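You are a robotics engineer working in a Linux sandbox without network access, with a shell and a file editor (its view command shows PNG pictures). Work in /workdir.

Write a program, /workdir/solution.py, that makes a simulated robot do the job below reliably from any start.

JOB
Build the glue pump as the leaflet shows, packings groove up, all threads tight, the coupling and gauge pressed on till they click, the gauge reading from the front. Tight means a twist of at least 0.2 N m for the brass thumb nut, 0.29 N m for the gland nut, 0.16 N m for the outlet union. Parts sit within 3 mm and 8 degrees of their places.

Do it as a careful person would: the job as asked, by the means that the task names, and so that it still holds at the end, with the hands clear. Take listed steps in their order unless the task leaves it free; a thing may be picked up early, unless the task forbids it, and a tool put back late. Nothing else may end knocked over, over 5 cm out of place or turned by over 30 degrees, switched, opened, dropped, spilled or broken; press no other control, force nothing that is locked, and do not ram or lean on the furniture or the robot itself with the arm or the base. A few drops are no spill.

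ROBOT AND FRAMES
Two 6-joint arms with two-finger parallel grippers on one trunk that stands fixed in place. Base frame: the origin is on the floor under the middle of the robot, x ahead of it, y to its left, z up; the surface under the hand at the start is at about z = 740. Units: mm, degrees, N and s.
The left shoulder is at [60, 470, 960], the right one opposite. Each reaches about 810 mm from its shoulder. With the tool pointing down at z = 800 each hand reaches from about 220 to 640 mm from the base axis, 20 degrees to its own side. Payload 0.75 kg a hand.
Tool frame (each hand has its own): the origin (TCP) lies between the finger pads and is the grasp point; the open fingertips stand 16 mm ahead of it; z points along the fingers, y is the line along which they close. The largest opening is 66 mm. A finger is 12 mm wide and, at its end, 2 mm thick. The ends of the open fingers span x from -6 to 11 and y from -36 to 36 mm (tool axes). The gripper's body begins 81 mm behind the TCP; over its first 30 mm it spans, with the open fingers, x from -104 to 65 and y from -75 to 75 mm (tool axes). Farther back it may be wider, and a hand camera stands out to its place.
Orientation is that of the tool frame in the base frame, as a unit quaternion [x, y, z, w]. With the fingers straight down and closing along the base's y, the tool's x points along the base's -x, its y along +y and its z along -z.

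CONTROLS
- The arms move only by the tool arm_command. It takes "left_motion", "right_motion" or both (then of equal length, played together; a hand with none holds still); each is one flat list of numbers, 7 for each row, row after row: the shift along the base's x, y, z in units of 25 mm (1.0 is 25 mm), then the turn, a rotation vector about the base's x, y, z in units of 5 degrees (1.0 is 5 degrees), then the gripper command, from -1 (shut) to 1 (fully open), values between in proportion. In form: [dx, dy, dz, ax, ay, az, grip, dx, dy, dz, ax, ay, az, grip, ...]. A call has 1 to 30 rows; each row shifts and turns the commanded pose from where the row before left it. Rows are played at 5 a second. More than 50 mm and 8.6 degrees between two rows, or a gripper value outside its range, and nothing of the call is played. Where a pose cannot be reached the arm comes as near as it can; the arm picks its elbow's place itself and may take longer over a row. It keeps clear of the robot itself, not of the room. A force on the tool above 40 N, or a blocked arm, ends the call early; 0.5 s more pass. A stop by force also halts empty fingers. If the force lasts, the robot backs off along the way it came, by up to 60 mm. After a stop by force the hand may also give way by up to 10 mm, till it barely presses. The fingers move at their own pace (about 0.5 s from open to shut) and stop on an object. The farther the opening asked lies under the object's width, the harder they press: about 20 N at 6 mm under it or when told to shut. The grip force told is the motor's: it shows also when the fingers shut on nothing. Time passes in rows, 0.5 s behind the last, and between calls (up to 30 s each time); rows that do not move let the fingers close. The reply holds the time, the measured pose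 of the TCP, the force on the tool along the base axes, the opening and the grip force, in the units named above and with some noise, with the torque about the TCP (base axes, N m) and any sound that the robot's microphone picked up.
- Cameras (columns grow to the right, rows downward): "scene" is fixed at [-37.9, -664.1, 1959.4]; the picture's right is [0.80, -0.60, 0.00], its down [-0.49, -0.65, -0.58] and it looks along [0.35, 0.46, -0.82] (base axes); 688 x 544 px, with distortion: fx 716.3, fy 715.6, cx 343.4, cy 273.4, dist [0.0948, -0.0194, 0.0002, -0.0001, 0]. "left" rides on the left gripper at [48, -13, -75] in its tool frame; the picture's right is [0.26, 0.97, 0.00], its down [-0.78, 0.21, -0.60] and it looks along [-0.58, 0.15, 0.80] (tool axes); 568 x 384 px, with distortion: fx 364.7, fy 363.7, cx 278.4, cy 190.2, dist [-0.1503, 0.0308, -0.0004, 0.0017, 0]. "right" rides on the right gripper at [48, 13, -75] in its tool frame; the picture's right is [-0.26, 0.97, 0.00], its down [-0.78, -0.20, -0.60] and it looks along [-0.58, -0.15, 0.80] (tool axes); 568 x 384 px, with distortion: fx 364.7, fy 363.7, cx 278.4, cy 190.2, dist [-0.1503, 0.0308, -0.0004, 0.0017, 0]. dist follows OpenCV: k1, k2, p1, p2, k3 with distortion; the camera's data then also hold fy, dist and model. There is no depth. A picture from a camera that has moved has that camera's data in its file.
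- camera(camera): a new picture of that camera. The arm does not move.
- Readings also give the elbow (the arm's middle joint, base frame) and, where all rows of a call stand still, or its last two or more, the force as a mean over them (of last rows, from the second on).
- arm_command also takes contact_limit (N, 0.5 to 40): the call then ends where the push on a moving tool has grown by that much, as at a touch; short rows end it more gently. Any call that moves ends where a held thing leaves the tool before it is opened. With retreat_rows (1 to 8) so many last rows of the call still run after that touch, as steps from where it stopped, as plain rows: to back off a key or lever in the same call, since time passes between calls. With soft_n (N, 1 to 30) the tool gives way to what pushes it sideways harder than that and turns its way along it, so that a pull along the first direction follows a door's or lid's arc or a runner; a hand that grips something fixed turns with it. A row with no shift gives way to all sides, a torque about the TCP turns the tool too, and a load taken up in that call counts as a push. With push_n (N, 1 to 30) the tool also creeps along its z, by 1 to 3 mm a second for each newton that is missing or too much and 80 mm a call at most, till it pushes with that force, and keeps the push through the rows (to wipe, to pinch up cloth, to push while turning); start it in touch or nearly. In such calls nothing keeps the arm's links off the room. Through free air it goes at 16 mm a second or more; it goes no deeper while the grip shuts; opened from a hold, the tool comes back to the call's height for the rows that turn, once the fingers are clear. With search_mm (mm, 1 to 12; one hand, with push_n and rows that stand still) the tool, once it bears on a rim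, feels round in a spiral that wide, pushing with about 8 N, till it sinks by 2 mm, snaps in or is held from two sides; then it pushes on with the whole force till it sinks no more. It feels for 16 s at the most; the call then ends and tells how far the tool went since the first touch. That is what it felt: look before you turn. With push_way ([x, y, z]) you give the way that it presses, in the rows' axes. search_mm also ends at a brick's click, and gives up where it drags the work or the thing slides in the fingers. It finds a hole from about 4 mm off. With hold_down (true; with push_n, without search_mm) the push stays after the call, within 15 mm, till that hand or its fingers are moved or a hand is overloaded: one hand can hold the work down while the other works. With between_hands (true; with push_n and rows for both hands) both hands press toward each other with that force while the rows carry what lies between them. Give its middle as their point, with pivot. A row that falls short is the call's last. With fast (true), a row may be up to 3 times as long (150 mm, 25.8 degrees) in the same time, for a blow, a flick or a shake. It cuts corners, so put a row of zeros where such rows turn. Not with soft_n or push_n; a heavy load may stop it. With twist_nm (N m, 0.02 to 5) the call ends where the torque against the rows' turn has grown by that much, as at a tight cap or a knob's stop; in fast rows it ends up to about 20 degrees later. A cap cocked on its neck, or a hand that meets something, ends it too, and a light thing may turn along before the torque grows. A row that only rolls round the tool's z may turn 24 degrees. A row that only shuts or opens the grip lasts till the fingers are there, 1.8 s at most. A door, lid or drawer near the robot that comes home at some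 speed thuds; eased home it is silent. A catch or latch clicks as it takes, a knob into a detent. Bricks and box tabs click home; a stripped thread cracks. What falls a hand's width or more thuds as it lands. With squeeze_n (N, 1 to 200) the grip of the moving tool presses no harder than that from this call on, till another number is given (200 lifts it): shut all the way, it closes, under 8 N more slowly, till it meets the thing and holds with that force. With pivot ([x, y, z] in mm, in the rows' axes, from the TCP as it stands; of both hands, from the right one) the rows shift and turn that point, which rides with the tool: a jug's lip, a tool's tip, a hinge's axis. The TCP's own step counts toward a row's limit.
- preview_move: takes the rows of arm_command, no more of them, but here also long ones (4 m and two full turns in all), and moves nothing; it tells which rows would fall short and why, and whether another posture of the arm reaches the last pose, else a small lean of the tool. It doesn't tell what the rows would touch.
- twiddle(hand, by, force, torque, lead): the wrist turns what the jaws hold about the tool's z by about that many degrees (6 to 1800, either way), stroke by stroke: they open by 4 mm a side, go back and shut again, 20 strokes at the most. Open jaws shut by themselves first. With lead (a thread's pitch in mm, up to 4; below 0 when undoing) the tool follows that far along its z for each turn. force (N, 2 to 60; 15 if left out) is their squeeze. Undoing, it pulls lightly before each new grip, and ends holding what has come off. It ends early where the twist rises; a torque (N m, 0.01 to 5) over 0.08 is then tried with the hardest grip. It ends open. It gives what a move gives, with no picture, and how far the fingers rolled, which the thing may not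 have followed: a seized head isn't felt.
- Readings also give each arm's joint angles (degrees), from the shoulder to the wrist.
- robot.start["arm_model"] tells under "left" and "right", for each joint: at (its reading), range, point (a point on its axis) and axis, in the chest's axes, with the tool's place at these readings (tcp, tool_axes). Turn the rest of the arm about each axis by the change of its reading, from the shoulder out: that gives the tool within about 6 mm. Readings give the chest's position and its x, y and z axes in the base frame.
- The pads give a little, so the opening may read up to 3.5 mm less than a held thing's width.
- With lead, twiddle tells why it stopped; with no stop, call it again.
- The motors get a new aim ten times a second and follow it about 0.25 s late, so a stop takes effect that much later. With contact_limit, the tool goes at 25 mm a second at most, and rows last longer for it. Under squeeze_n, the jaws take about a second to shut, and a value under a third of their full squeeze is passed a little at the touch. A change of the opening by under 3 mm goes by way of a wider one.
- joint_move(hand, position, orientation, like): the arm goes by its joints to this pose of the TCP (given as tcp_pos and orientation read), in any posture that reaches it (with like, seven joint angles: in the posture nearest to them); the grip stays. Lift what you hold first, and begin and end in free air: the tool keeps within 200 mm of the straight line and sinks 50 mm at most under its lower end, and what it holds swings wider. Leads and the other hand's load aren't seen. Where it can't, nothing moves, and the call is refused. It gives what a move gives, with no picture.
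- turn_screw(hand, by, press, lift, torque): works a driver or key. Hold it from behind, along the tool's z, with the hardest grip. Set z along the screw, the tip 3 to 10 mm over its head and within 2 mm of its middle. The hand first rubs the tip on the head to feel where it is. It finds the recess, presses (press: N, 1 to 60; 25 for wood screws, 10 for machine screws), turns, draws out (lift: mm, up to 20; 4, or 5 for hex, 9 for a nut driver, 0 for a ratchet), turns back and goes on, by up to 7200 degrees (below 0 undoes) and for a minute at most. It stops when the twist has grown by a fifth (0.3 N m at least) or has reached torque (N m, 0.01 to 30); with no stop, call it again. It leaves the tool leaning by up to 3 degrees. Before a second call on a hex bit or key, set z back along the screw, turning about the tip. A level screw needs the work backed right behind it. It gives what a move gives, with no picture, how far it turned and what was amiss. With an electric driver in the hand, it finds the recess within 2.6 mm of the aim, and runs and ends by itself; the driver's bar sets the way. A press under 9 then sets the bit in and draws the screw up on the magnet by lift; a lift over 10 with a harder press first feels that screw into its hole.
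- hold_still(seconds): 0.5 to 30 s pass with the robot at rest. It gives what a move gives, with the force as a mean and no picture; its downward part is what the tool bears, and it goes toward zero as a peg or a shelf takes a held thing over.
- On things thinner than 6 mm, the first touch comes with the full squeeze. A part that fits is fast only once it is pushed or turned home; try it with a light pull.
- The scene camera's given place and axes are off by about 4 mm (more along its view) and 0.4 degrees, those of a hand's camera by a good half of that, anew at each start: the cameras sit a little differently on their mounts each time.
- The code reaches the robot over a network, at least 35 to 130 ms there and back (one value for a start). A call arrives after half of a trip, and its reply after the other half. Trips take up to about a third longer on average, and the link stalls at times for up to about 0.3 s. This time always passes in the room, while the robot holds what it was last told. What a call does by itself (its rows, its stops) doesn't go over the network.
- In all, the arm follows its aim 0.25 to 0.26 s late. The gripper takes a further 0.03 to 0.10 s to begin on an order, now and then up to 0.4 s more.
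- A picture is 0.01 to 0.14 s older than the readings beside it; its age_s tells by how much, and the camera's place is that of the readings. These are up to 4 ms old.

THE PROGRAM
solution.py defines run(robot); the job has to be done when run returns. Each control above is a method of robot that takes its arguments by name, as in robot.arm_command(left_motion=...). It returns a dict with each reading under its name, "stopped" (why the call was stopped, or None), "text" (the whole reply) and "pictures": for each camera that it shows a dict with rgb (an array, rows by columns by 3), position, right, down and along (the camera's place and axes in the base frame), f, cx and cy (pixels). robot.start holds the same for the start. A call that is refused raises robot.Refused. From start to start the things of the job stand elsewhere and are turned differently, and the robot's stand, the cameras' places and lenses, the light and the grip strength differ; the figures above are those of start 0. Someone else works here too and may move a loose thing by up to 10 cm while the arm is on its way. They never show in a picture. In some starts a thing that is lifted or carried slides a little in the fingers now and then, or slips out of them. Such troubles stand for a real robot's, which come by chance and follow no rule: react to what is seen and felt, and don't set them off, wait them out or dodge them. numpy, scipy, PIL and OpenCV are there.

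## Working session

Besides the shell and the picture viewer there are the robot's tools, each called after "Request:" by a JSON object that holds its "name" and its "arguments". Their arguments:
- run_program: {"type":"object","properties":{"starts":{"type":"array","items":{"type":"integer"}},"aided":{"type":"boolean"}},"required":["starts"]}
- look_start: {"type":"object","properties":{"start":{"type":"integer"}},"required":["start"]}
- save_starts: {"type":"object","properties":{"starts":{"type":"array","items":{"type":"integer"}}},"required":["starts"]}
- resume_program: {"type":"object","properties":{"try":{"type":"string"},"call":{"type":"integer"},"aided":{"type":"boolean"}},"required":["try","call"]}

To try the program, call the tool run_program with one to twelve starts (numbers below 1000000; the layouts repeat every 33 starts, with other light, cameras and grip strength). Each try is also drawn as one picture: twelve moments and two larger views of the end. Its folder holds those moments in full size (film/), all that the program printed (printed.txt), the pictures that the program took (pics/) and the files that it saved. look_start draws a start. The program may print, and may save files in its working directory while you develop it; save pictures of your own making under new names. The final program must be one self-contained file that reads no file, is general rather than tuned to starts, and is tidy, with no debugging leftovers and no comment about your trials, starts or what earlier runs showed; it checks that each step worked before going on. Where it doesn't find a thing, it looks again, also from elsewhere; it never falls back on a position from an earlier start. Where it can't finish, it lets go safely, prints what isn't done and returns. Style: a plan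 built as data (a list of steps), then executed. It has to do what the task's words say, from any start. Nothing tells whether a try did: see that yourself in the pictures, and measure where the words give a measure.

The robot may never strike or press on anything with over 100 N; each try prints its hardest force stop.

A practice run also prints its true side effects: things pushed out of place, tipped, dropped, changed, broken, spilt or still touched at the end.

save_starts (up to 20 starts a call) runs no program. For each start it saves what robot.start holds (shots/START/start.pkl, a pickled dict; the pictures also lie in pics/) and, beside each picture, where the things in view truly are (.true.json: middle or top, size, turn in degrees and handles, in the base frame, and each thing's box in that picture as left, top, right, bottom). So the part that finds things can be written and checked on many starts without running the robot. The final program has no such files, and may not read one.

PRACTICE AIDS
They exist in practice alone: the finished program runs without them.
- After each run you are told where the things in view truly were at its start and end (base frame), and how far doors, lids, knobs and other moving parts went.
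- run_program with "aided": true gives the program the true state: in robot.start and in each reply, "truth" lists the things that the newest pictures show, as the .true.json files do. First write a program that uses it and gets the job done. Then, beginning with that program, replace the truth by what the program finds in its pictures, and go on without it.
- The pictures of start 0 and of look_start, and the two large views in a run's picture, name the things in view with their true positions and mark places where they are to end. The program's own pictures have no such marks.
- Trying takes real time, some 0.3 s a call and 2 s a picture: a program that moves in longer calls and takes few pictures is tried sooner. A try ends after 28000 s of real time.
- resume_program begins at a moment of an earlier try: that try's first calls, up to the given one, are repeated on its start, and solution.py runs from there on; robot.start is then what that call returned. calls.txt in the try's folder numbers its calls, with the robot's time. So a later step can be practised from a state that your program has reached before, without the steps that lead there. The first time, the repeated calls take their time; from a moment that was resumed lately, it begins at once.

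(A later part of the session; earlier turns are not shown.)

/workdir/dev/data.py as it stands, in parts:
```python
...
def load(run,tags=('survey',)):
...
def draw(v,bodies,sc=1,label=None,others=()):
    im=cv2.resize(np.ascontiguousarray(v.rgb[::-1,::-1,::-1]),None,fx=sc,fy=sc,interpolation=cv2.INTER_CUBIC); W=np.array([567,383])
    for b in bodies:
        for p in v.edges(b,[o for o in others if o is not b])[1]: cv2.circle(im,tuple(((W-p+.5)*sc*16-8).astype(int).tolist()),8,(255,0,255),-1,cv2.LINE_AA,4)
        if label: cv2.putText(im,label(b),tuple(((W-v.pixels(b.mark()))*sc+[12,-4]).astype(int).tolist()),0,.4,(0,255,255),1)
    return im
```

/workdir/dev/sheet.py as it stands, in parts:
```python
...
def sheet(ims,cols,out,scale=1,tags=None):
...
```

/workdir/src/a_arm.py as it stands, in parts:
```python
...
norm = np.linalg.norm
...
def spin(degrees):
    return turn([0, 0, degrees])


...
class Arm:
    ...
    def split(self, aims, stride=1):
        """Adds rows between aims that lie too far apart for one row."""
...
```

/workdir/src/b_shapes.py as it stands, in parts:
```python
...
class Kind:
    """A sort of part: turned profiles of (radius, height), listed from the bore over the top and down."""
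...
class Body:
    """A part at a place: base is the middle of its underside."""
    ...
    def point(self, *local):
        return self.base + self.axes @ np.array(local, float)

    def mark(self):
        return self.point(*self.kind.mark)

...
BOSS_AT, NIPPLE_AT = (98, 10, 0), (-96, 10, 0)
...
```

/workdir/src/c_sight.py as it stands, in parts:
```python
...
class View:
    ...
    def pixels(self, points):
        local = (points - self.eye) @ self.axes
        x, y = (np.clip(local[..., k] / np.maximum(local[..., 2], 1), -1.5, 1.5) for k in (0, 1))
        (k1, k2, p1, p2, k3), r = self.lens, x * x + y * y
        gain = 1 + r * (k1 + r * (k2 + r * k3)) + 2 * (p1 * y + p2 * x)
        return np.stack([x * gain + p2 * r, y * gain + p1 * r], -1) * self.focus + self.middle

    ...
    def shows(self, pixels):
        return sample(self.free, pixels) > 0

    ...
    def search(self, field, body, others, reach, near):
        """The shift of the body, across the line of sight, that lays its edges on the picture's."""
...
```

```bash
cd /workdir; ls runs | tail -20; grep -h "aim" runs/029_start1/notes.txt | tail -2 | cut -c1-250; grep -h "aim" runs/029_start20/notes.txt | tail -2 | cut -c1-250; cat dev/n.sh dev/ov.py dev/sheet.py dev/data.py; python3 - <<'E'
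import json,glob
d=json.load(open(glob.glob('/workdir/shots/0/pics/*scene.true.json')[0]))
for t in (d if isinstance(d,list) else d['things']): print({k:v for k,v in t.items() if k!='box'})
E
```

```text
022_start19
022_start3
023_start19
024_start19
024_start3
025_start19
026_start19
027_start19
028_start19
029_start1
029_start12
029_start13
029_start2
029_start20
029_start3
029_start6
029_start8
030_start8
031_start8
032_start8
1112 aim [pump [426.1 101.5 740.0] s0.32 v0.67] [outlet union [426.1   3.5 811.8] s0.00 v0.00] moved=[-6.7  0.3  0.0] yaw=-0.04 #100
1288 aim [pump [433.2 102.4 739.9] s0.31 v0.90] [gauge [464.9 204.0 805.9] s0.00 v0.00] moved=[ 0.6  1.2 -0.1] yaw=-0.06 #109
1376 aim [pump [444.6  81.2 740.0] s0.41 v1.00] [gauge [533.7  73.5 808.5] s0.00 v0.00] moved=[-1.1  0.1 -0.0] yaw=0.02 #116
1394 aim [pump [444.6  81.4 740.0] s0.39 v1.00] [gauge [530.5  79.3 807.3] s0.00 v0.00] moved=[-1.1  0.2 -0.0] yaw=-0.02 #119
#!/bin/bash
# notes of a run: n.sh RUN_start from to [width]
d=/workdir/runs/$1; sed 's/np.float64//g; s/np.int64//g; s/  */ /g; s/(the readings are from after the stop)//; s/; the commanded pose is now the measured one//' $d/notes.txt | awk -v a=${2:-0} -v b=${3:-99999} '$1>=a && $1<=b' | cut -c1-${4:-200}
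import sys,glob,cv2; sys.path[:0]=['/workdir/dev']
from sheet import sheet
d=glob.glob(f'/workdir/runs/{sys.argv[1]}*')[0]; fs=[f'{d}/ov/{i:03d}.jpg' for i in eval(sys.argv[2])]
ims=[i for i in map(cv2.imread,fs) if i is not None]; c=int(sys.argv[3]); sheet(ims,c,'/workdir/tmp/a.jpg',float(sys.argv[4]) if len(sys.argv)>4 else min(1,1700/c/852))
import sys,pickle,cv2,numpy as np
def sheet(ims,cols,out,scale=1,tags=None):
    L=[]
    for i,im in enumerate(ims):
        im=cv2.resize(np.ascontiguousarray(im),None,fx=scale,fy=scale,interpolation=cv2.INTER_CUBIC if scale>1 else cv2.INTER_AREA)
        if tags: cv2.putText(im,str(tags[i]),(4,16),0,0.55,(0,255,255),1)
        L.append(im)
    H=max(i.shape[0] for i in L);W=max(i.shape[1] for i in L)
    L=[cv2.copyMakeBorder(i,0,H-i.shape[0],0,W-i.shape[1],0) for i in L]
    while len(L)%cols: L.append(L[0]*0)
    cv2.imwrite(out,np.vstack([np.hstack(L[i:i+cols]) for i in range(0,len(L),cols)]))
if __name__=='__main__':
    log=pickle.load(open(sys.argv[1]+'/log.pkl','rb'))
    idx=eval(sys.argv[2]); cols=int(sys.argv[3]); sc=float(sys.argv[4])
    idx=[i for i in idx if i<len(log)]
    sheet([log[i]['pic']['rgb'][::-1,::-1,::-1] if log[i]['hand']!='scene' else log[i]['pic']['rgb'][:,:,::-1] for i in idx],cols,'/workdir/tmp/a.jpg',sc,[f"{i} {log[i]['tag']}" for i in idx])
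import sys,pickle,glob,time; sys.path[:0]=['/workdir/dev','/workdir/src','/workdir/tmp']
from d_world import *
from sheet import sheet
np.set_printoptions(suppress=True,precision=2,linewidth=190)
NAMES={'pump foot':FOOT,'ceramic valve seat':SEAT,'large steel ball':LARGE_BALL,'brass ball cage':CAGE,'pump cylinder':CYLINDER,'orange gasket':GASKET,'pump piston':PISTON,'top casting':CASTING,'support ring':RING,'blue packing':BLUE,'white packing':WHITE,'small steel ball':SMALL_BALL,'brass thumb nut':NUT,'gland nut':GLAND,'red rod coupling':COUPLING,'outlet union':UNION,'pressure gauge':GAUGE}
class R: pass
def load(run,tags=('survey',)):
    st,log,D=pickle.load(open(glob.glob(f'/workdir/runs/{run}/log.pkl')[0],'rb')); r=R(); r.start=st
    A={h:Arm(r,h) for h in('left','right')}; V=[]; T={}
    for n,t,kw,rep in log:
        for th in rep.get('truth',[]): T[(th['name'],round(th['centre'][0]),round(th['centre'][1]))]=th
        if 'left_tcp_pos' in rep:
            for a in A.values(): a.read(rep)
        if n=='camera' and kw['camera']!='scene' and (tags is None or t in tags):
            a=A[kw['camera']]; V.append(View(a,rep['pictures'][kw['camera']])); V[-1].tag=t
    return A,V,list(T.values())
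def draw(v,bodies,sc=1,label=None,others=()):
    im=cv2.resize(np.ascontiguousarray(v.rgb[::-1,::-1,::-1]),None,fx=sc,fy=sc,interpolation=cv2.INTER_CUBIC); W=np.array([567,383])
    for b in bodies:
        for p in v.edges(b,[o for o in others if o is not b])[1]: cv2.circle(im,tuple(((W-p+.5)*sc*16-8).astype(int).tolist()),8,(255,0,255),-1,cv2.LINE_AA,4)
        if label: cv2.putText(im,label(b),tuple(((W-v.pixels(b.mark()))*sc+[12,-4]).astype(int).tolist()),0,.4,(0,255,255),1)
    return im
{'name': 'pump foot', 'centre': [428.0, 12.0, 800.0], 'size': [244.0, 122.0, 121.0], 'yaw': 23.0, 'tilt': 0, 'foot_top_z': [740.0, 861.0]}
{'name': 'ceramic valve seat', 'centre': [567.0, 199.0, 748.0], 'size': [30.0, 30.0, 16.0], 'yaw': 9.0, 'tilt': 0, 'foot_top_z': [740.0, 756.0]}
{'name': 'large steel ball', 'centre': [553.0, 151.0, 749.0], 'size': [19.0, 19.0, 19.0], 'yaw': -56.0, 'tilt': 0, 'foot_top_z': [740.0, 759.0]}
{'name': 'brass ball cage', 'centre': [337.0, 386.0, 757.0], 'size': [37.0, 37.0, 34.0], 'yaw': -148.0, 'tilt': 0, 'foot_top_z': [740.0, 774.0]}
{'name': 'pump cylinder', 'centre': [493.0, 243.0, 778.0], 'size': [54.0, 54.0, 76.0], 'yaw': 50.0, 'tilt': 0, 'foot_top_z': [740.0, 816.0]}
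{'name': 'orange gasket', 'centre': [502.0, 483.0, 744.0], 'size': [55.0, 55.0, 8.0], 'yaw': -143.0, 'tilt': 0, 'foot_top_z': [740.0, 748.0]}
{'name': 'pump piston', 'centre': [466.0, 368.0, 790.0], 'size': [38.0, 38.0, 101.0], 'yaw': 157.0, 'tilt': 0, 'foot_top_z': [740.0, 841.0]}
{'name': 'top casting', 'centre': [653.0, 418.0, 761.0], 'size': [123.0, 110.0, 43.0], 'yaw': -122.0, 'tilt': 0, 'foot_top_z': [740.0, 783.0]}
{'name': 'support ring', 'centre': [632.0, -246.0, 744.0], 'size': [26.0, 26.0, 8.0], 'yaw': 74.0, 'tilt': 0, 'foot_top_z': [740.0, 748.0]}
{'name': 'blue packing', 'centre': [416.0, -179.0, 744.0], 'size': [26.0, 26.0, 8.0], 'yaw': 115.0, 'tilt': 0, 'foot_top_z': [740.0, 748.0]}
{'name': 'white packing', 'centre': [364.0, -339.0, 744.0], 'size': [26.0, 26.0, 8.0], 'yaw': -74.0, 'tilt': 0, 'foot_top_z': [740.0, 748.0]}
{'name': 'blue packing', 'centre': [533.0, -244.0, 744.0], 'size': [26.0, 26.0, 8.0], 'yaw': -68.0, 'tilt': 0, 'foot_top_z': [740.0, 748.0]}
{'name': 'small steel ball', 'centre': [429.0, 270.0, 747.0], 'size': [14.0, 14.0, 14.0], 'yaw': 73.0, 'tilt': 0, 'foot_top_z': [740.0, 754.0]}
{'name': 'brass thumb nut', 'centre': [533.0, -144.0, 747.0], 'size': [27.0, 27.0, 15.0], 'yaw': -81.0, 'tilt': 0, 'foot_top_z': [740.0, 755.0]}
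{'name': 'brass thumb nut', 'centre': [343.0, -168.0, 747.0], 'size': [27.0, 27.0, 15.0], 'yaw': -141.0, 'tilt': 0, 'foot_top_z': [740.0, 755.0]}
{'name': 'brass thumb nut', 'centre': [601.0, -442.0, 747.0], 'size': [27.0, 27.0, 15.0], 'yaw': -83.0, 'tilt': 0, 'foot_top_z': [740.0, 755.0]}
```

View /workdir/start0/pics/000_scene.png

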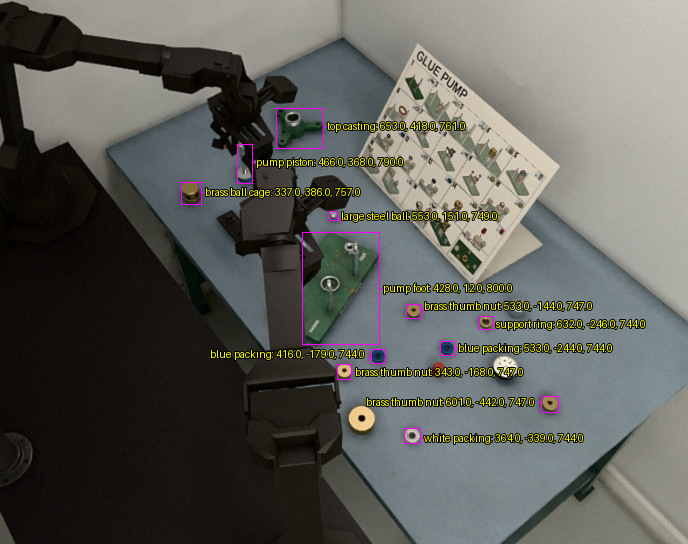

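```bash
cd /workdir; cat > tmp/nip.py <<'E'
import sys,pickle,glob; sys.path[:0]=['/workdir/dev','/workdir/src']
import lab; from f_job import *
from sheet import sheet
ims=[]
for run in ['029_start1','029_start20','029_start8','029_start2','029_start6','029_start13']:
    best=[]
    for f in sorted(glob.glob(f'/workdir/runs/{run}/ov/*.pkl')):
        tag,v,B=pickle.load(open(f,'rb'))
        for n,b,ax in B:
            if n in('pump','pump foot') and tag in('aim','pump'):
                p=b+ax@[*NIPPLE_AT[:2],32]; px=v.pixels(p[None])
                if v.shows(px)[0] and 25<px[0,0]<540 and 25<px[0,1]<360: best.append((norm(p-v.eye),f,v,b,ax,px[0]))
    best.sort(key=lambda x:x[0])
    for d,f,v,b,ax,px in best[:2]:
        w=int(20*364/d); x,y=px.astype(int); im=cv2.getRectSubPix(np.ascontiguousarray(v.rgb[...,::-1]),(2*w,2*w),(float(px[0]),float(px[1])))
        im=cv2.resize(im,(400,400),interpolation=cv2.INTER_CUBIC)[::-1,::-1].copy()
        e=v.eye-(b+ax@[*NIPPLE_AT[:2],32]); cv2.putText(im,f'{run[9:]} {f[-7:-4]} d{d:.0f} el{np.degrees(np.arcsin(e[2]/norm(e))):.0f}',(4,16),0,.55,(0,255,255),1); ims.append(im)
sheet(ims,4,'/workdir/tmp/a.jpg')
E
python3 tmp/nip.py
```

```text
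(no output)
```

View /workdir/tmp/a.jpg

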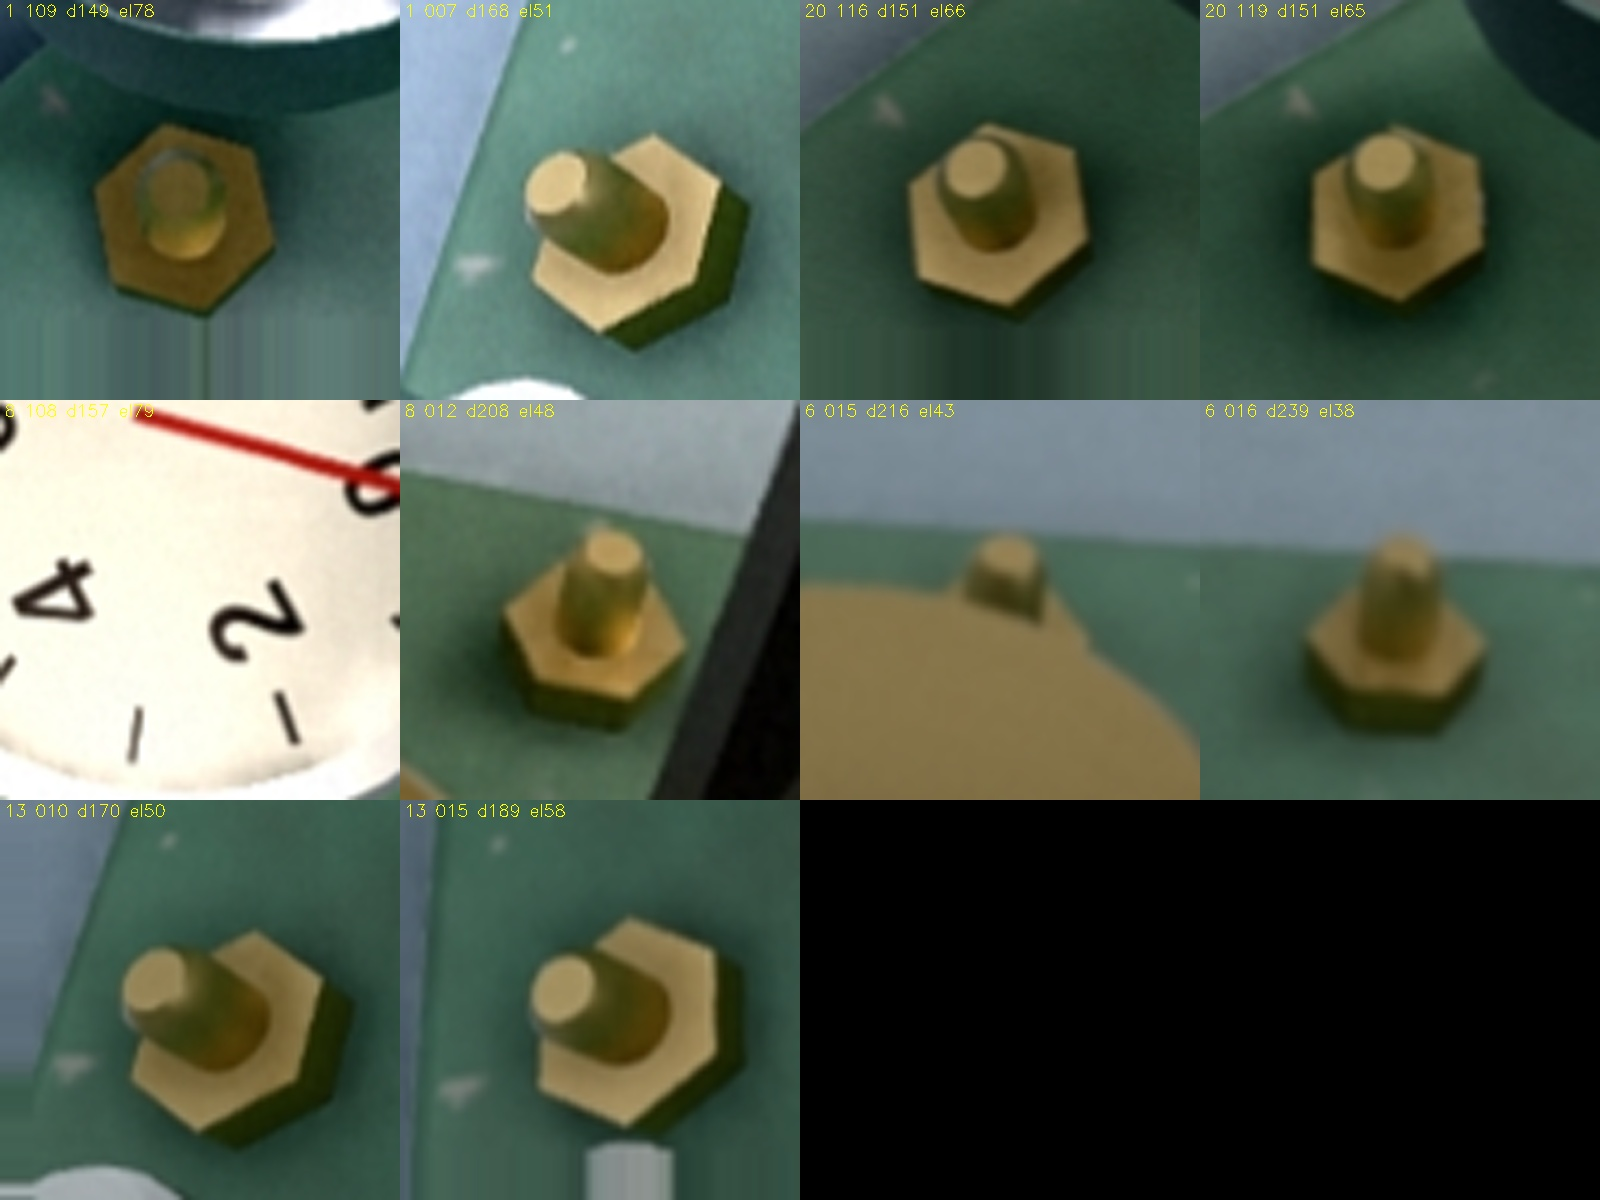

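```bash
cd /workdir; cat > tmp/nip2.py <<'E'
import sys,pickle,glob; sys.path[:0]=['/workdir/dev','/workdir/src']
import lab; from f_job import *
from sheet import sheet
V=[]
for run,k in [('1',7),('20',116),('20',119),('8',12),('6',16),('13',10),('13',15),('1',109)]:
    tag,v,B=pickle.load(open(f'/workdir/runs/029_start{run}/ov/{k:03d}.pkl','rb'))
    n,b,ax=[x for x in B if x[0] in('pump','pump foot')][0]; V.append((v,b+ax@NIPPLE_AT,ax))
def make(R,ph,zh,zt,rt,rp):
    H=[spin(ph+60*i)[:,0]*R+[0,0,zh] for i in range(7)]
    return Kind('n','brass',(zt,0,rt),[(0,zt),(rt,zt),(rp,zt-2,0),(rp,zh)],lines=[np.r_[a,b] for a,b in zip(H,H[1:])])
def score(p,show=False):
    K=make(*p); F=[v.fit(Body(K,b,ax),reach=3,doubt=(3,3,.3,.01,.01,.3)) for v,b,ax in V]
    if show: print([((f.base-b)@ax).round(1).tolist() for f,(v,b,ax) in zip(F,V)],[round(f.support,2) for f in F])
    return np.mean([f.support for f in F])
p=[9.8,0,26,38,2.8,4.2]
for ph in range(0,60,10): print(ph,round(score([9.8,ph,26,38,2.8,4.2]),2))
p[1]=max(range(0,60,10),key=lambda ph:score([9.8,ph,26,38,2.8,4.2]))
for it in range(2):
  for i,d in (0,.3),(2,1),(3,1),(4,.2),(5,.2):
    p[i]=max([p[i]+k*d for k in(-2,-1,0,1,2)],key=lambda x:score(p[:i]+[x]+p[i+1:]))
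  print(p,score(p,True))
E
OMP_NUM_THREADS=1 python3 tmp/nip2.py
```

```text
0 0.48
10 0.47
20 0.48
30 0.46
40 0.48
50 0.46
[[0.1, -1.0, 0.0], [-1.2, -0.5, -0.0], [-1.2, -0.1, -0.0], [-0.5, 0.2, 0.0], [0.8, -0.0, 0.0], [0.1, -0.9, 0.0], [0.1, -0.6, -0.0], [-0.7, -1.5, -0.0]] [np.float64(0.69), np.float64(0.73), np.float64(0.67), np.float64(0.71), np.float64(0.74), np.float64(0.67), np.float64(0.78), np.float64(0.51)]
[9.5, 20, 28, 38, 2.5999999999999996, 4.0] 0.6880385571535914
[[-0.2, -0.8, -0.0], [-1.4, -0.4, -0.0], [-1.4, -0.1, 0.0], [-0.8, 0.2, 0.0], [0.1, 0.1, -0.0], [-0.3, -0.6, -0.0], [-0.1, -0.5, -0.0], [-0.9, -1.4, 0.0]] [np.float64(0.82), np.float64(0.73), np.float64(0.7), np.float64(0.79), np.float64(0.73), np.float64(0.75), np.float64(0.8), np.float64(0.59)]
[9.2, 20, 27, 38, 2.5999999999999996, 4.0] 0.7396798459730844
```

```bash
cd /workdir; sed -i '/^p=\[9.8/,$d' tmp/nip2.py; cat >> tmp/nip2.py <<'E'
p=[9.2,20,27,38,2.6,4.0]
for ph in range(0,60,5): print(ph,round(score([p[0],ph]+p[2:]),2),end=' | ')
p[1]=max(range(0,60,5),key=lambda ph:score([p[0],ph]+p[2:]))
for it in range(2):
  for i,d in (0,.2),(2,.5),(3,.5),(4,.15),(5,.15):
    p[i]=max([p[i]+k*d for k in(-2,-1,0,1,2)],key=lambda x:score(p[:i]+[x]+p[i+1:]))
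print(p,score(p,True))
K=make(*p); ims=[]
from data import draw
for v,b,ax in V:
    f=v.fit(Body(K,b,ax),reach=3,doubt=(3,3,.3,.01,.01,.3)); im=draw(v,[f],5); c=((np.array([567,383])-v.pixels(f.mark())+.5)*5)
    ims.append(cv2.getRectSubPix(im,(400,400),(float(c[0]),float(c[1]+40))))
sheet(ims,4,'/workdir/tmp/a.jpg')
E
OMP_NUM_THREADS=1 python3 tmp/nip2.py
```

```text
0 0.63 | 5 0.64 | 10 0.68 | 15 0.73 | 20 0.74 | 25 0.79 | 30 0.83 | 35 0.79 | 40 0.74 | 45 0.73 | 50 0.68 | 55 0.64 | [[0.0, -1.0, -0.0], [-1.2, -0.5, 0.0], [-1.3, -0.1, 0.0], [-0.6, 0.2, 0.0], [0.4, 0.0, -0.0], [-0.1, -0.8, 0.0], [0.1, -0.6, 0.0], [-0.8, -1.5, -0.0]] [np.float64(0.95), np.float64(0.89), np.float64(0.84), np.float64(0.84), np.float64(0.79), np.float64(0.89), np.float64(0.94), np.float64(0.69)]
[9.0, 30, 27.5, 38.0, 2.6, 4.0] 0.8523515491389427
```

View /workdir/tmp/a.jpg

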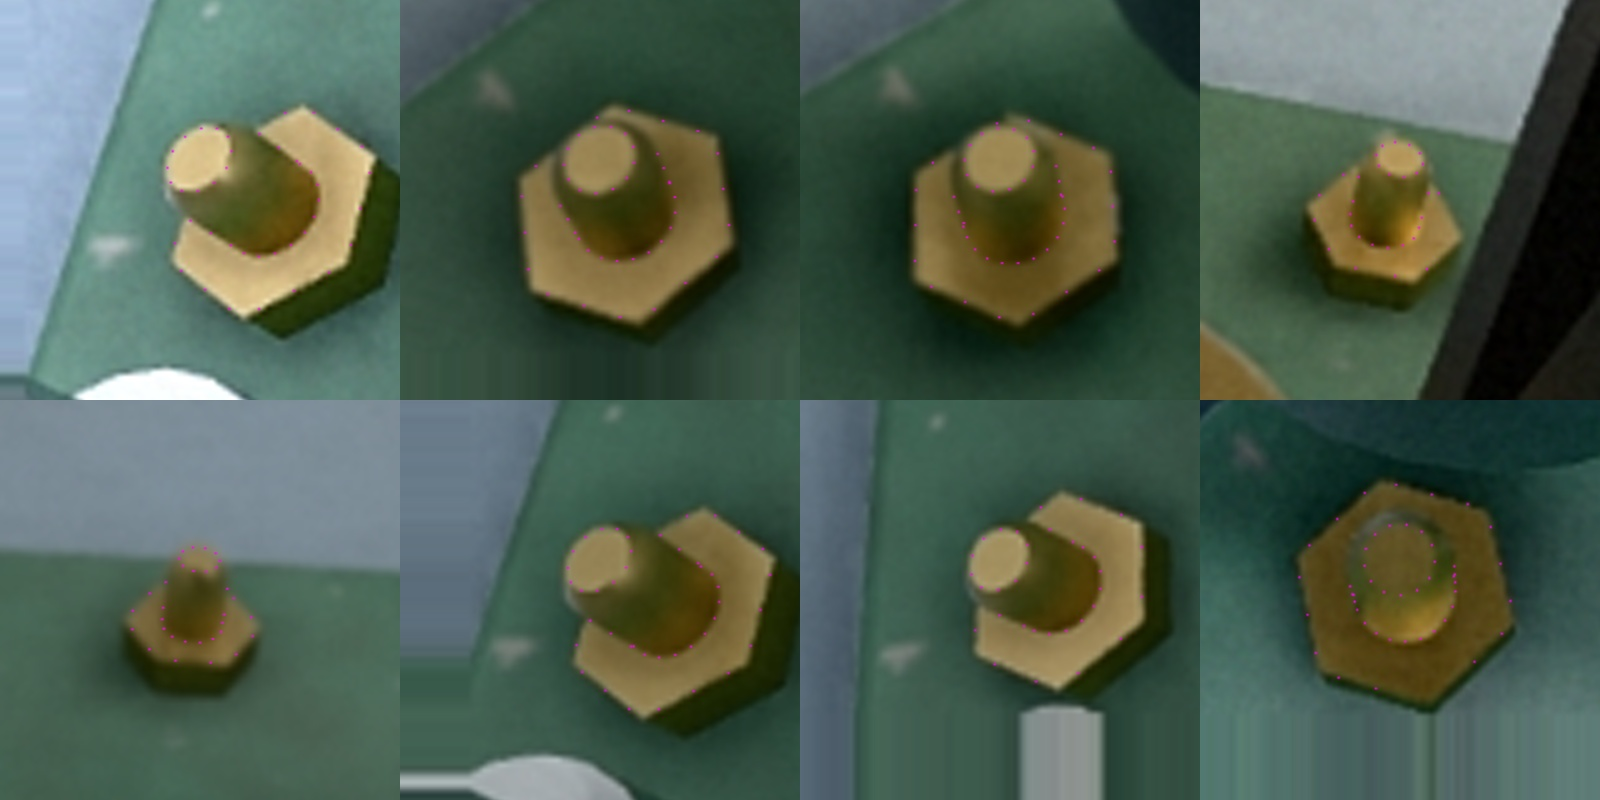

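```bash
cd /workdir; cat solution.py; for r in 032_start8; do cut -c1-230 runs/$r/notes.txt | tail -42; grep -v "camera" runs/$r/replies.txt | grep -i "stop" | cut -c1-420 | tail -3; done
```

```text
import sys; sys.path[:0]=['/workdir/dev','/workdir/src']
import lab,builtins,x
from f_job import *
class Out(Exception): pass
def run(robot):
    robot=lab.begin(robot); job=x.load('/workdir/runs/029_start8/cp_7.pkl')
    old=builtins.note
    def hook(tag,*a,**k):
        old(tag,*a,**k)
        if tag=='stroke' and k['turned']>=2100: raise Out
    builtins.note=hook
    try: job.carry_out(PLAN[7])
    except Out: pass
    arm=job.active; step=PLAN[7]; goal=job.place_of(step)
    arm.set_grip(37); arm.lift(20); lab.save('tight',job)
    def trial(tag,X,H,deg,stepdeg,twid=None,**kw):
        grip=Grip(27,H,x=X); axes=hand_axes(318,0)
        view=job.look_at_pump(arm,axes,step,goal); seen=view.fit(goal,[job.pump],6,(4,4,1.5,1,1,1)); before=job.truth(goal)
        arm.grip=37; job.lower(arm,np.zeros(3),grip.tool_at(seen.base,axes),axes,16)
        miss=(arm.pose()[0]-grip.tool_at(seen.base,axes))@axes
        arm.set_grip(0,squeeze_n=200); op=arm.opening; j0=arm.joints[5]; t0=arm.twist(); st=''
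        if twid:
            r=robot.twiddle(hand=arm.name,by=deg,force=60,torque=twid,lead=1.2); arm.read(r); arm.lose_aim()
            st=[l for l in r['text'].split('\n') if not l.startswith(('left_','right_','chest'))]
        else:
            try: arm.play([arm.aim+np.eye(6)[5]*np.sign(arm.axes[5,2])*-a for a in np.arange(stepdeg,deg+.1,stepdeg)],**kw)
            except Stopped as e: st=str(e)[22:100]
        t1=arm.twist(); op1=arm.opening; j1=arm.joints[5]
        arm.grip=37
        if not arm.sure: arm.aim=arm.joints.copy()
        arm.set_grip(37); arm.lift(20); job.look(arm)
        print(tag,'miss',miss,'rolled',round(j1-j0,1),'twist',round(t0,2),round(t1,2),'op',op,op1,st,before[-7:],job.truth(goal)[-7:])
    for t in (0.1,0.15,0.2,0.25,0.3,0.36): trial(t,3.5,5.5,30,2,twist_nm=t)
    trial('plain slow',3.5,5.5,20,1); trial('plain fast',3.5,5.5,24,8); trial('deep',3.5,2,24,4)
    trial('twid',3.5,5.5,60,0,0.2); trial('twid',3.5,5.5,60,0,0.3)
309 plan  kind=thumb nut arm=left lean=15 cost=(np.float64(11.656036085179927), np.int64(312), np.int64(168)) relay=None least=-13.34
312 pick [thumb nut [408.1  28.1 740.0] s0.64 v1.00] moved=[ 1.0 -0.8  0.0] yaw=0.00 #1
314 trim  tries=1 miss=[ 0.2 -0.3]
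317 grip  opening=25.40 force=21.90 miss=[ 0.2 -0.3  0.1]
322 held [thumb nut [439.6 137.3 890.1] s0.72 v0.71] moved=[ 0.3  0.2 -1.4] tilt=[ 0.3 -1.3 -0.6] #2
322 aim [pump [465.1 189.2 739.8] s0.33 v0.91] [thumb nut [439.6 137.3 890.1] s0.00 v0.00] moved=[ 1.1  0.5 -0.2] yaw=0.03 #3
328 trim  tries=5 miss=[-0.0  0.3]
328 hover  d=[ 0.9 -1.1  6.6] F=[ 0.9  0.1 -1.0] op=25.40
329 sunk  d=[-0.0  0.1 -6.0] F=[-9.4  8.1  4.3] op=25.70
329 down  d=[-0.0  0.1  0.5] F=[-9.4  8.1  4.3] op=25.70
331 strokes  cost=18.55 arm=left lean=0 first=408 last=228
335 nut [thumb nut [438.7 136.8 855.5] s0.82 v1.00] [pump [464.0 188.6 740.0] s0.00 v0.00] moved=[-0.3  0.5  1.0] truth=nut(443,137,122 t0 y-113) #4
338 trim  tries=2 miss=[-0.2  0.8]
344 stroke  turned=180.00 twists=0.12/0.00 0.13/0.00 op=25.40 d=[ 0.4  0.5 -0.8] c=[ 0.1  0.6 -0.6]
349 stroke  turned=360.00 twists=0.05/-0.07 0.04/-0.09 op=25.40 d=[-0.2 -0.2 -0.1] c=[ 0.1  0.7 -1.2]
354 stroke  turned=540.00 twists=0.11/-0.01 0.04/-0.09 op=25.40 d=[-0.0 -0.0 -0.6] c=[-0.4  0.9 -1.8]
359 stroke  turned=720.00 twists=0.12/0.01 0.06/-0.07 op=25.40 d=[-0.1 -0.2  1.0] c=[-0.3  0.7 -2.4]
364 stroke  turned=900.00 twists=0.05/-0.07 0.02/-0.10 op=25.40 d=[ 0.2  0.2 -0.9] c=[-0.3  0.8 -3.0]
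369 stroke  turned=1080.00 twists=0.07/-0.05 0.01/-0.12 op=25.40 d=[-0.3 -0.3  1.0] c=[-0.3  0.7 -3.6]
374 stroke  turned=1260.00 twists=0.11/-0.01 0.06/-0.06 op=25.40 d=[-0.0 -0.0  0.4] c=[-0.6  0.8 -4.2]
379 stroke  turned=1440.00 twists=0.09/-0.03 0.07/-0.06 op=25.40 d=[-0.8 -0.9  0.6] c=[-0.8  1.0 -4.8]
384 stroke  turned=1620.00 twists=0.06/-0.06 0.02/-0.10 op=25.40 d=[-0.6 -0.6 -0.2] c=[-0.9  1.0 -5.4]
389 stroke  turned=1800.00 twists=0.09/-0.03 0.10/-0.02 op=25.40 d=[-0.3 -0.3  0.3] c=[-1.0  1.0 -6.0]
398 stroke  turned=1980.00 twists=0.05/0.00 0.12/0.00 0.06/-0.06 0.04/0.00 0.15/0.00 0.04/-0.08 op=25.40 d=[-0.6 -0.6 -0.2] c=[-1.2  0.8 -6.6]
407 stroke  turned=2160.00 twists=0.08/0.02 0.06/-0.06 0.06/-0.05 0.08/0.03 0.08/-0.07 0.13/0.00 op=25.40 d=[-0.7 -0.7  0.5] c=[-0.9  1.0 -7.2]
409 checkpoint tight  
415 trim  tries=1 miss=[-0.9  0.0]
428 trim  tries=0 miss=[-0.2 -0.8]
441 trim  tries=0 miss=[-0.7  0.1]
457 trim  tries=3 miss=[-0.5  0.4]
473 trim  tries=3 miss=[-0.5 -0.2]
486 trim  tries=1 miss=[-0.0  0.1]
499 trim  tries=1 miss=[-0.7  0.6]
515 trim  tries=4 miss=[ 0.4 -0.2]
528 trim  tries=1 miss=[0.3 0.7]
540 trim  tries=0 miss=[ 0.0 -0.5]
554 trim  tries=1 miss=[-1.0  0.1]
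445 arm_command {'twist_nm': 0.2} t=723.6 left joints allow a turn about the tool's z of: [170.0, -180.0] | stopped in row 6 (left hand): the torque grew by the amount asked; the commanded pose is now the measured one
461 arm_command {'twist_nm': 0.25} t=744.9 left joints allow a turn about the tool's z of: [160.0, -180.0] | stopped in row 9 (left hand): the torque grew by the amount asked; the commanded pose is now the measured one
544 twiddle {'hand': 'left', 'by': 60, 'force': 60, 'torque': 0.2, 'lead': 1.2} t=871.6 fingers rolled: 12.0 | strokes: 2 | stopped: the twist at the wrist rose to the torque asked for
```

```bash
cd /workdir; cut -c1-260 runs/032_start8/printed.txt | tail -14; awk '$1>=443 && $1<=450' runs/032_start8/replies.txt | cut -c1-250; awk '$1>=443 && $1<=452' runs/032_start8/follow.txt | cut -c1-260; grep -h "twiddle" runs/032_start8/replies.txt | cut -c1-250
```

```text
0.1 miss [0.7 1.1 1.2] rolled -6.6 twist 0.01 -0.08 op 25.4 25.4 ed: stopped in row 5 (left hand): the torque grew by the amount asked; the com  y-117)  y-122)
0.15 miss [1.2 0.6 0.7] rolled -8.0 twist -0.02 -0.08 op 25.7 25.4 ed: stopped in row 5 (left hand): the torque grew by the amount asked; the com  y-122)  y-123)
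0.2 miss [1.4 0.3 1.5] rolled -7.7 twist -0.03 -0.06 op 25.7 25.4 ed: stopped in row 6 (left hand): the torque grew by the amount asked; the com  y-123)  y-123)
0.25 miss [-1.5 -0.2 -0.3] rolled -13.7 twist -0.03 -0.04 op 25.7 25.7 ed: stopped in row 9 (left hand): the torque grew by the amount asked; the com  y-123)  y-127)
0.3 miss [-0.0  0.3  0.6] rolled -28.9 twist -0.02 0.19 op 26.1 26.1   y-127)  y-128)
0.36 miss [ 0.0 -0.0  0.7] rolled -28.9 twist -0.06 0.21 op 26.1 26.1   y-128)  y-129)
plain slow miss [0.3 0.4 0.3] rolled -18.7 twist -0.06 0.31 op 26.1 25.7   y-129)  y-130)
plain fast miss [-0.7 -0.5 -0.4] rolled -22.5 twist -0.0 0.19 op 26.1 26.1   y-130)  y-130)
deep miss [-0.5 -0.7 -1.2] rolled -23.0 twist -0.02 0.21 op 26.1 26.1   y-130)  y-130)
twid miss [ 0.5 -0.6 -0.4] rolled -45.5 twist -0.02 -0.06 op 26.1 40.6 ['clock: 871.6', 'fingers rolled: 12.0', 'strokes: 2', 'stopped: the twist at the wrist rose to the torque asked for']  y-130)  y-130)
twid miss [-1.6  0.6  0.9] rolled -59.7 twist -0.02 0.04 op 26.1 40.9 ['clock: 902.6', 'fingers rolled: 60.0', 'strokes: 2']  y-130)  y-131)
443 arm_command {} t=720.6 left joints allow a turn about the tool's z of: [170.0, -170.0]
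444 arm_command {'squeeze_n': 200} t=721.6 left joints allow a turn about the tool's z of: [170.0, -170.0]
445 arm_command {'twist_nm': 0.2} t=723.6 left joints allow a turn about the tool's z of: [170.0, -180.0] | stopped in row 6 (left hand): the torque grew by the amount asked; the commanded pose is now the measured one
446 arm_command {} t=724.6 left joints allow a turn about the tool's z of: [170.0, -180.0]
447 arm_command {} t=725.8 left joints allow a turn about the tool's z of: [170.0, -180.0]
448 camera {'camera': 'left'} t=None 
449 arm_command {} t=727.1 left joints allow a turn about the tool's z of: [170.0, -180.0]
450 joint_move {'hand': 'left', 'position': [446.04520279209953, 128.06320578582302, 971.5067066665545], 'like': [41.3, 31.2, 0.0, 64.7, 0.6, 81.1, -6.0], 'orientation': [0.39883690721717174, 0.916072613097623, -0.01810582213286257, 0.037580156716371
443 l n1 want=0.00,0.10,0.11,-0.00,-0.21,0.00 daim=0.00,0.19,0.04,-0.00,0.04,0.00 got=-0.01,0.06,0.50,-0.01,-0.43,0.00 lead=0.06,-0.33,-0.08,0.08,-0.05,0.21 sag=0.00,-1.47,-0.36,0.07,0.18,0.12 fr=0.06,1.24,0.57,0.04,0.41,0.14 q=41.20,36.05,73.50,0.50,69.88,1.4
447 l n2 want=0.00,-1.34,-1.64,-0.00,2.98,0.01 daim=0.00,-4.16,-2.55,-0.00,3.57,0.01 got=0.09,-2.10,-2.70,-0.17,3.80,0.20 lead=-0.06,-2.05,0.14,-0.12,-0.23,-0.29 sag=0.00,-1.47,-0.36,0.07,0.18,0.12 fr=0.06,1.24,0.57,0.04,0.41,0.14 q=41.33,33.92,70.92,0.51,73.5
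449 l n3 want=-0.00,-1.94,-5.18,0.00,7.12,-0.01 daim=-0.00,-2.70,-6.24,0.00,7.94,-0.01 got=-0.04,-2.74,-6.18,0.08,7.63,0.00 lead=-0.02,-2.02,0.08,-0.21,0.07,-0.30 sag=0.00,-1.47,-0.36,0.07,0.18,0.12 fr=0.06,1.24,0.57,0.04,0.41,0.14 q=41.28,31.18,64.74,0.59,81.
451 l n5 want=-0.16,-4.16,9.38,-0.02,-3.10,7.25 daim=-0.21,-5.30,9.89,-0.02,-3.46,7.40 got=-0.19,-4.26,9.81,0.10,-3.51,7.00 lead=-0.03,-2.61,-0.22,-0.06,0.17,0.51 sag=0.01,-1.40,-0.69,0.07,0.25,0.17 fr=0.05,1.23,0.55,0.04,0.37,0.18 q=41.10,26.92,74.49,0.70,77.
452 l n2 want=0.03,1.64,3.14,-0.13,-4.71,0.25 daim=0.03,3.99,3.23,-0.04,-5.01,0.09 got=0.10,1.53,3.00,-0.20,-4.66,0.60 lead=-0.09,-0.15,0.00,0.10,-0.17,0.00 sag=0.01,-1.36,-0.63,0.09,0.25,0.11 fr=0.05,1.25,0.56,0.04,0.38,0.14 q=41.20,28.45,77.49,0.50,73.02,1.6
544 twiddle {'hand': 'left', 'by': 60, 'force': 60, 'torque': 0.2, 'lead': 1.2} t=871.6 fingers rolled: 12.0 | strokes: 2 | stopped: the twist at the wrist rose to the torque asked for
558 twiddle {'hand': 'left', 'by': 60, 'force': 60, 'torque': 0.3, 'lead': 1.2} t=902.6 fingers rolled: 60.0 | strokes: 2
```

```bash
cd /workdir; cat runs/029_start*/notes.txt | grep " inspect " | sed 's/np.float64//g' | python3 -c "
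import sys,re,collections
D=collections.defaultdict(list)
for l in sys.stdin:
    m=re.search(r'inspect \[([a-z ]+) \[.*?\] s([0-9.]+) v([0-9.]+)\].*d=\[(.*?)\].*truth=(.*) #',l)
    d=m[4].split(); t=re.search(r',(\d+) t(\d+)',m[5])
    D[m[1]].append(f'{m[2][1:]}@{float(d[2]):.0f}'+(f'({t[1]}/{t[2]})' if t else '(?)'))
for k,v in D.items(): print(k,' '.join(v))
"; cat runs/029_start*/notes.txt | grep " held " | python3 -c "
import sys,re,collections
D=collections.defaultdict(list)
for l in sys.stdin:
    m=re.search(r'held \[([a-z ]+) \[.*?\] s([0-9.]+) v([0-9.]+)\]',l); D[m[1]].append(m[2][1:])
for k,v in D.items(): print('held',k,' '.join(v))
"; cat runs/029_start*/notes.txt | grep " pick " | python3 -c "
import sys,re,collections
D=collections.defaultdict(list)
for l in sys.stdin:
    m=re.search(r'pick \[([a-z ]+) \[.*?\] s([0-9.]+) v([0-9.]+)\]',l); D[m[1]].append(m[2][1:])
for k,v in D.items(): print('pick',k,' '.join(v))
"
```

```text
valve seat .64@-1(28/0) .84@-1(28/0) .77@-1(28/0) .72@-0(28/0) .68@-1(28/0) .73@0(28/0) .69@2(28/0) .78@-1(28/0)
large ball .68@0(40/8) .36@-1(?) .65@3(40/1) .67@-0(40/25) .70@-1(40/37) .76@-1(40/11) .59@-1(40/25) .71@-0(40/13)
ball cage .78@0(45/0) .70@0(45/0) .70@-0(45/0) .61@-0(45/0) .73@1(45/0) .59@-0(45/0) .70@1(45/0)
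cylinder .57@-2(58/0) .51@-2(58/0) .56@-2(58/0) .48@-2(58/0) .53@-2(58/0) .42@-1(58/0) .55@-2(58/0)
gasket .38@2(94/17) .41@6(91/11) .67@-0(86/0) .48@2(93/15) .61@1(86/0) .49@5(92/10) .77@0(86/0)
piston .71@1(112/0) .61@0(112/0) .57@2(112/0) .73@0(112/0) .55@0(112/0) .76@0(112/0)
top casting .54@-1(111/0) .44@-1(111/0) .43@-1(111/0) .49@-1(111/0) .42@-1(111/0) .52@-1(111/0)
thumb nut .83@0(114/0) .83@1(114/0) .79@-0(114/0) .78@1(114/0) .83@0(114/0) .70@-0(114/0) .71@-1(114/0) .71@-0(114/0) .76@0(114/0) .80@-0(114/0) .73@1(114/0) .71@-1(114/0) .76@-0(114/0) .72@-0(114/0) .72@0(114/0) .84@0(114/0) .75@0(114/0) .78@0(114/0)
support ring .40@17(111/0) .59@-0(111/0) .59@-1(111/0) .60@-0(111/0) .40@17(111/0) .64@-1(111/0)
blue packing .41@-1(119/0) .61@1(119/0) .31@-1(119/0) .57@-0(135/0) .31@14(119/0) .51@0(119/0) .29@9(119/0) .45@-1(119/0) .44@-0(119/0) .64@0(119/0) .34@-0(119/0) .56@0(119/0)
white packing .72@-0(127/0) .63@0(127/0) .66@0(127/0) .66@-0(127/0) .69@-0(127/0) .72@-1(127/0)
gland nut .85@1(134/0) .81@0(?) .78@0(134/0) .78@0(134/0) .75@1(134/0) .81@1(134/0)
coupling .55@-2(?) .43@-2(164/6) .39@-2(?) .47@-2(164/5)
small ball .64@1(37/51) .74@2(37/10) .70@0(37/13)
outlet union .19@-0(?) .58@-1(?) .37@-2(?)
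gauge .52@-2(?) .39@-2(?)
pick valve seat .80 .75 .80 .02 .77 .75 .75 .72 .79 .79 .75 .80
pick large ball .69 .28 .69 .74 .59 .55 .71 .60 .62
pick ball cage .74 .70 .61 .64 .01 .00 .00 .00 .00 .00 .00 .00 .00 .00 .00 .00 .00 .00 .00 .00 .00 .00 .59 .05 .73 .71 .68
pick cylinder .42 .41 .39 .42 .50 .37 .42
pick gasket .71 .62 .58 .01 .65 .70 .55 .67
pick piston .75 .61 .70 .08 .08 .08 .61 .70 .62 .72
pick top casting .50 .06 .41 .43 .41 .35 .42
pick thumb nut .76 .71 .66 .84 .73 .81 .69 .79 .74 .72 .88 .85 .68 .79 .76 .76 .80 .76 .74 .65 .69 .65 .63 .72 .60
pick support ring .62 .55 .51 .54 .52 .74 .67 .65 .70
pick blue packing .60 .59 .74 .58 .70 .65 .76 .63 .76 .63 .52 .53 .41 .53 .63 .62 .01 .59 .72 .78 .62
pick white packing .72 .71 .79 .71 .78 .68 .68 .72 .83 .65
pick gland nut .67 .71 .63 .77 .72 .67 .81 .73 .49
pick coupling .58 .62 .64 .39 .42 .63 .48 .68 .64
pick small ball .74 .67 .70 .46 .01 .01 .01 .68
pick outlet union .61 .52 .47 .59 .57
pick gauge .30 .36 .45 .50 .58 .58 .38 .41 .03 .32 .24 .36 .30 .25 .30 .25 .22 .24 .24 .24Traceback (most recent call last):
  File "<string>", line 5, in <module>
    m=re.search(r'held \[([a-z ]+) \[.*?\] s([0-9.]+) v([0-9.]+)\]',l); D[m[1]].append(m[2][1:])
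                                                                          ~^^^
TypeError: 'NoneType' object is not subscriptable
```

```bash
cd /workdir; python3 - <<'E'
import json,glob
for s in (1,2,3,6,8,12,13,20):
    out=[];last=None
    for f in sorted(glob.glob(f'runs/029_start{s}/pics/*.true.json'),key=lambda f:int(f.split('/')[-1].split('_')[0])):
        d=json.load(open(f))
        for t in (d if isinstance(d,list) else d['things']):
            if 'gasket' in t['name']:
                k=(t['centre'][2],t['tilt'])
                if k!=last: out.append((f.split('/')[-1][:3],)+k); last=k
    print(s,out[-4:])
E
cat > tmp/crop.py <<'E'
import sys,pickle,glob; sys.path[:0]=['/workdir/dev','/workdir/src']
import lab; from f_job import *
from sheet import sheet
from data import draw
def views(kind,tags,runs='029_start*'):
    out=[]
    for f in sorted(glob.glob(f'/workdir/runs/{runs}/ov/*.pkl')):
        try: tag,v,B=pickle.load(open(f,'rb'))
        except Exception: continue
        if tag in tags and B and B[0][0]==kind.name: out.append((f,tag,v,B[0][1],B[0][2]))
    return out
def crop(v,b,size=400,over=True):
    c=b.point(0,0,b.kind.height/2); w=(max(b.kind.radius,b.kind.height/2)*1.5)*364/norm(c-v.eye); sc=size/2/w
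    im=draw(v,[b] if over else [],sc); p=((np.array([567,383])-v.pixels(c)+.5)*sc); return cv2.getRectSubPix(im,(size,size),(float(p[0]),float(p[1])))
if __name__=='__main__':
    K=eval(sys.argv[1]); V=views(K,sys.argv[2].split(',')); ims=[]
    for f,tag,v,b,ax in [V[i] for i in np.unique(np.linspace(0,len(V)-1,int(sys.argv[3])).astype(int))]:
        fit=v.fit(Body(K,b,ax),reach=3); im=crop(v,fit); cv2.putText(im,f'{f[23:-11]} {f[-7:-4]} {tag} {fit.support:.2f}',(4,16),0,.55,(0,255,255),1); ims.append(im)
    sheet(ims,4,'/workdir/tmp/a.jpg')
E
OMP_NUM_THREADS=1 python3 tmp/crop.py GAUGE pick,held,inspect 8
```

```text
1 []
2 []
3 []
6 []
8 []
12 []
13 []
20 []
```

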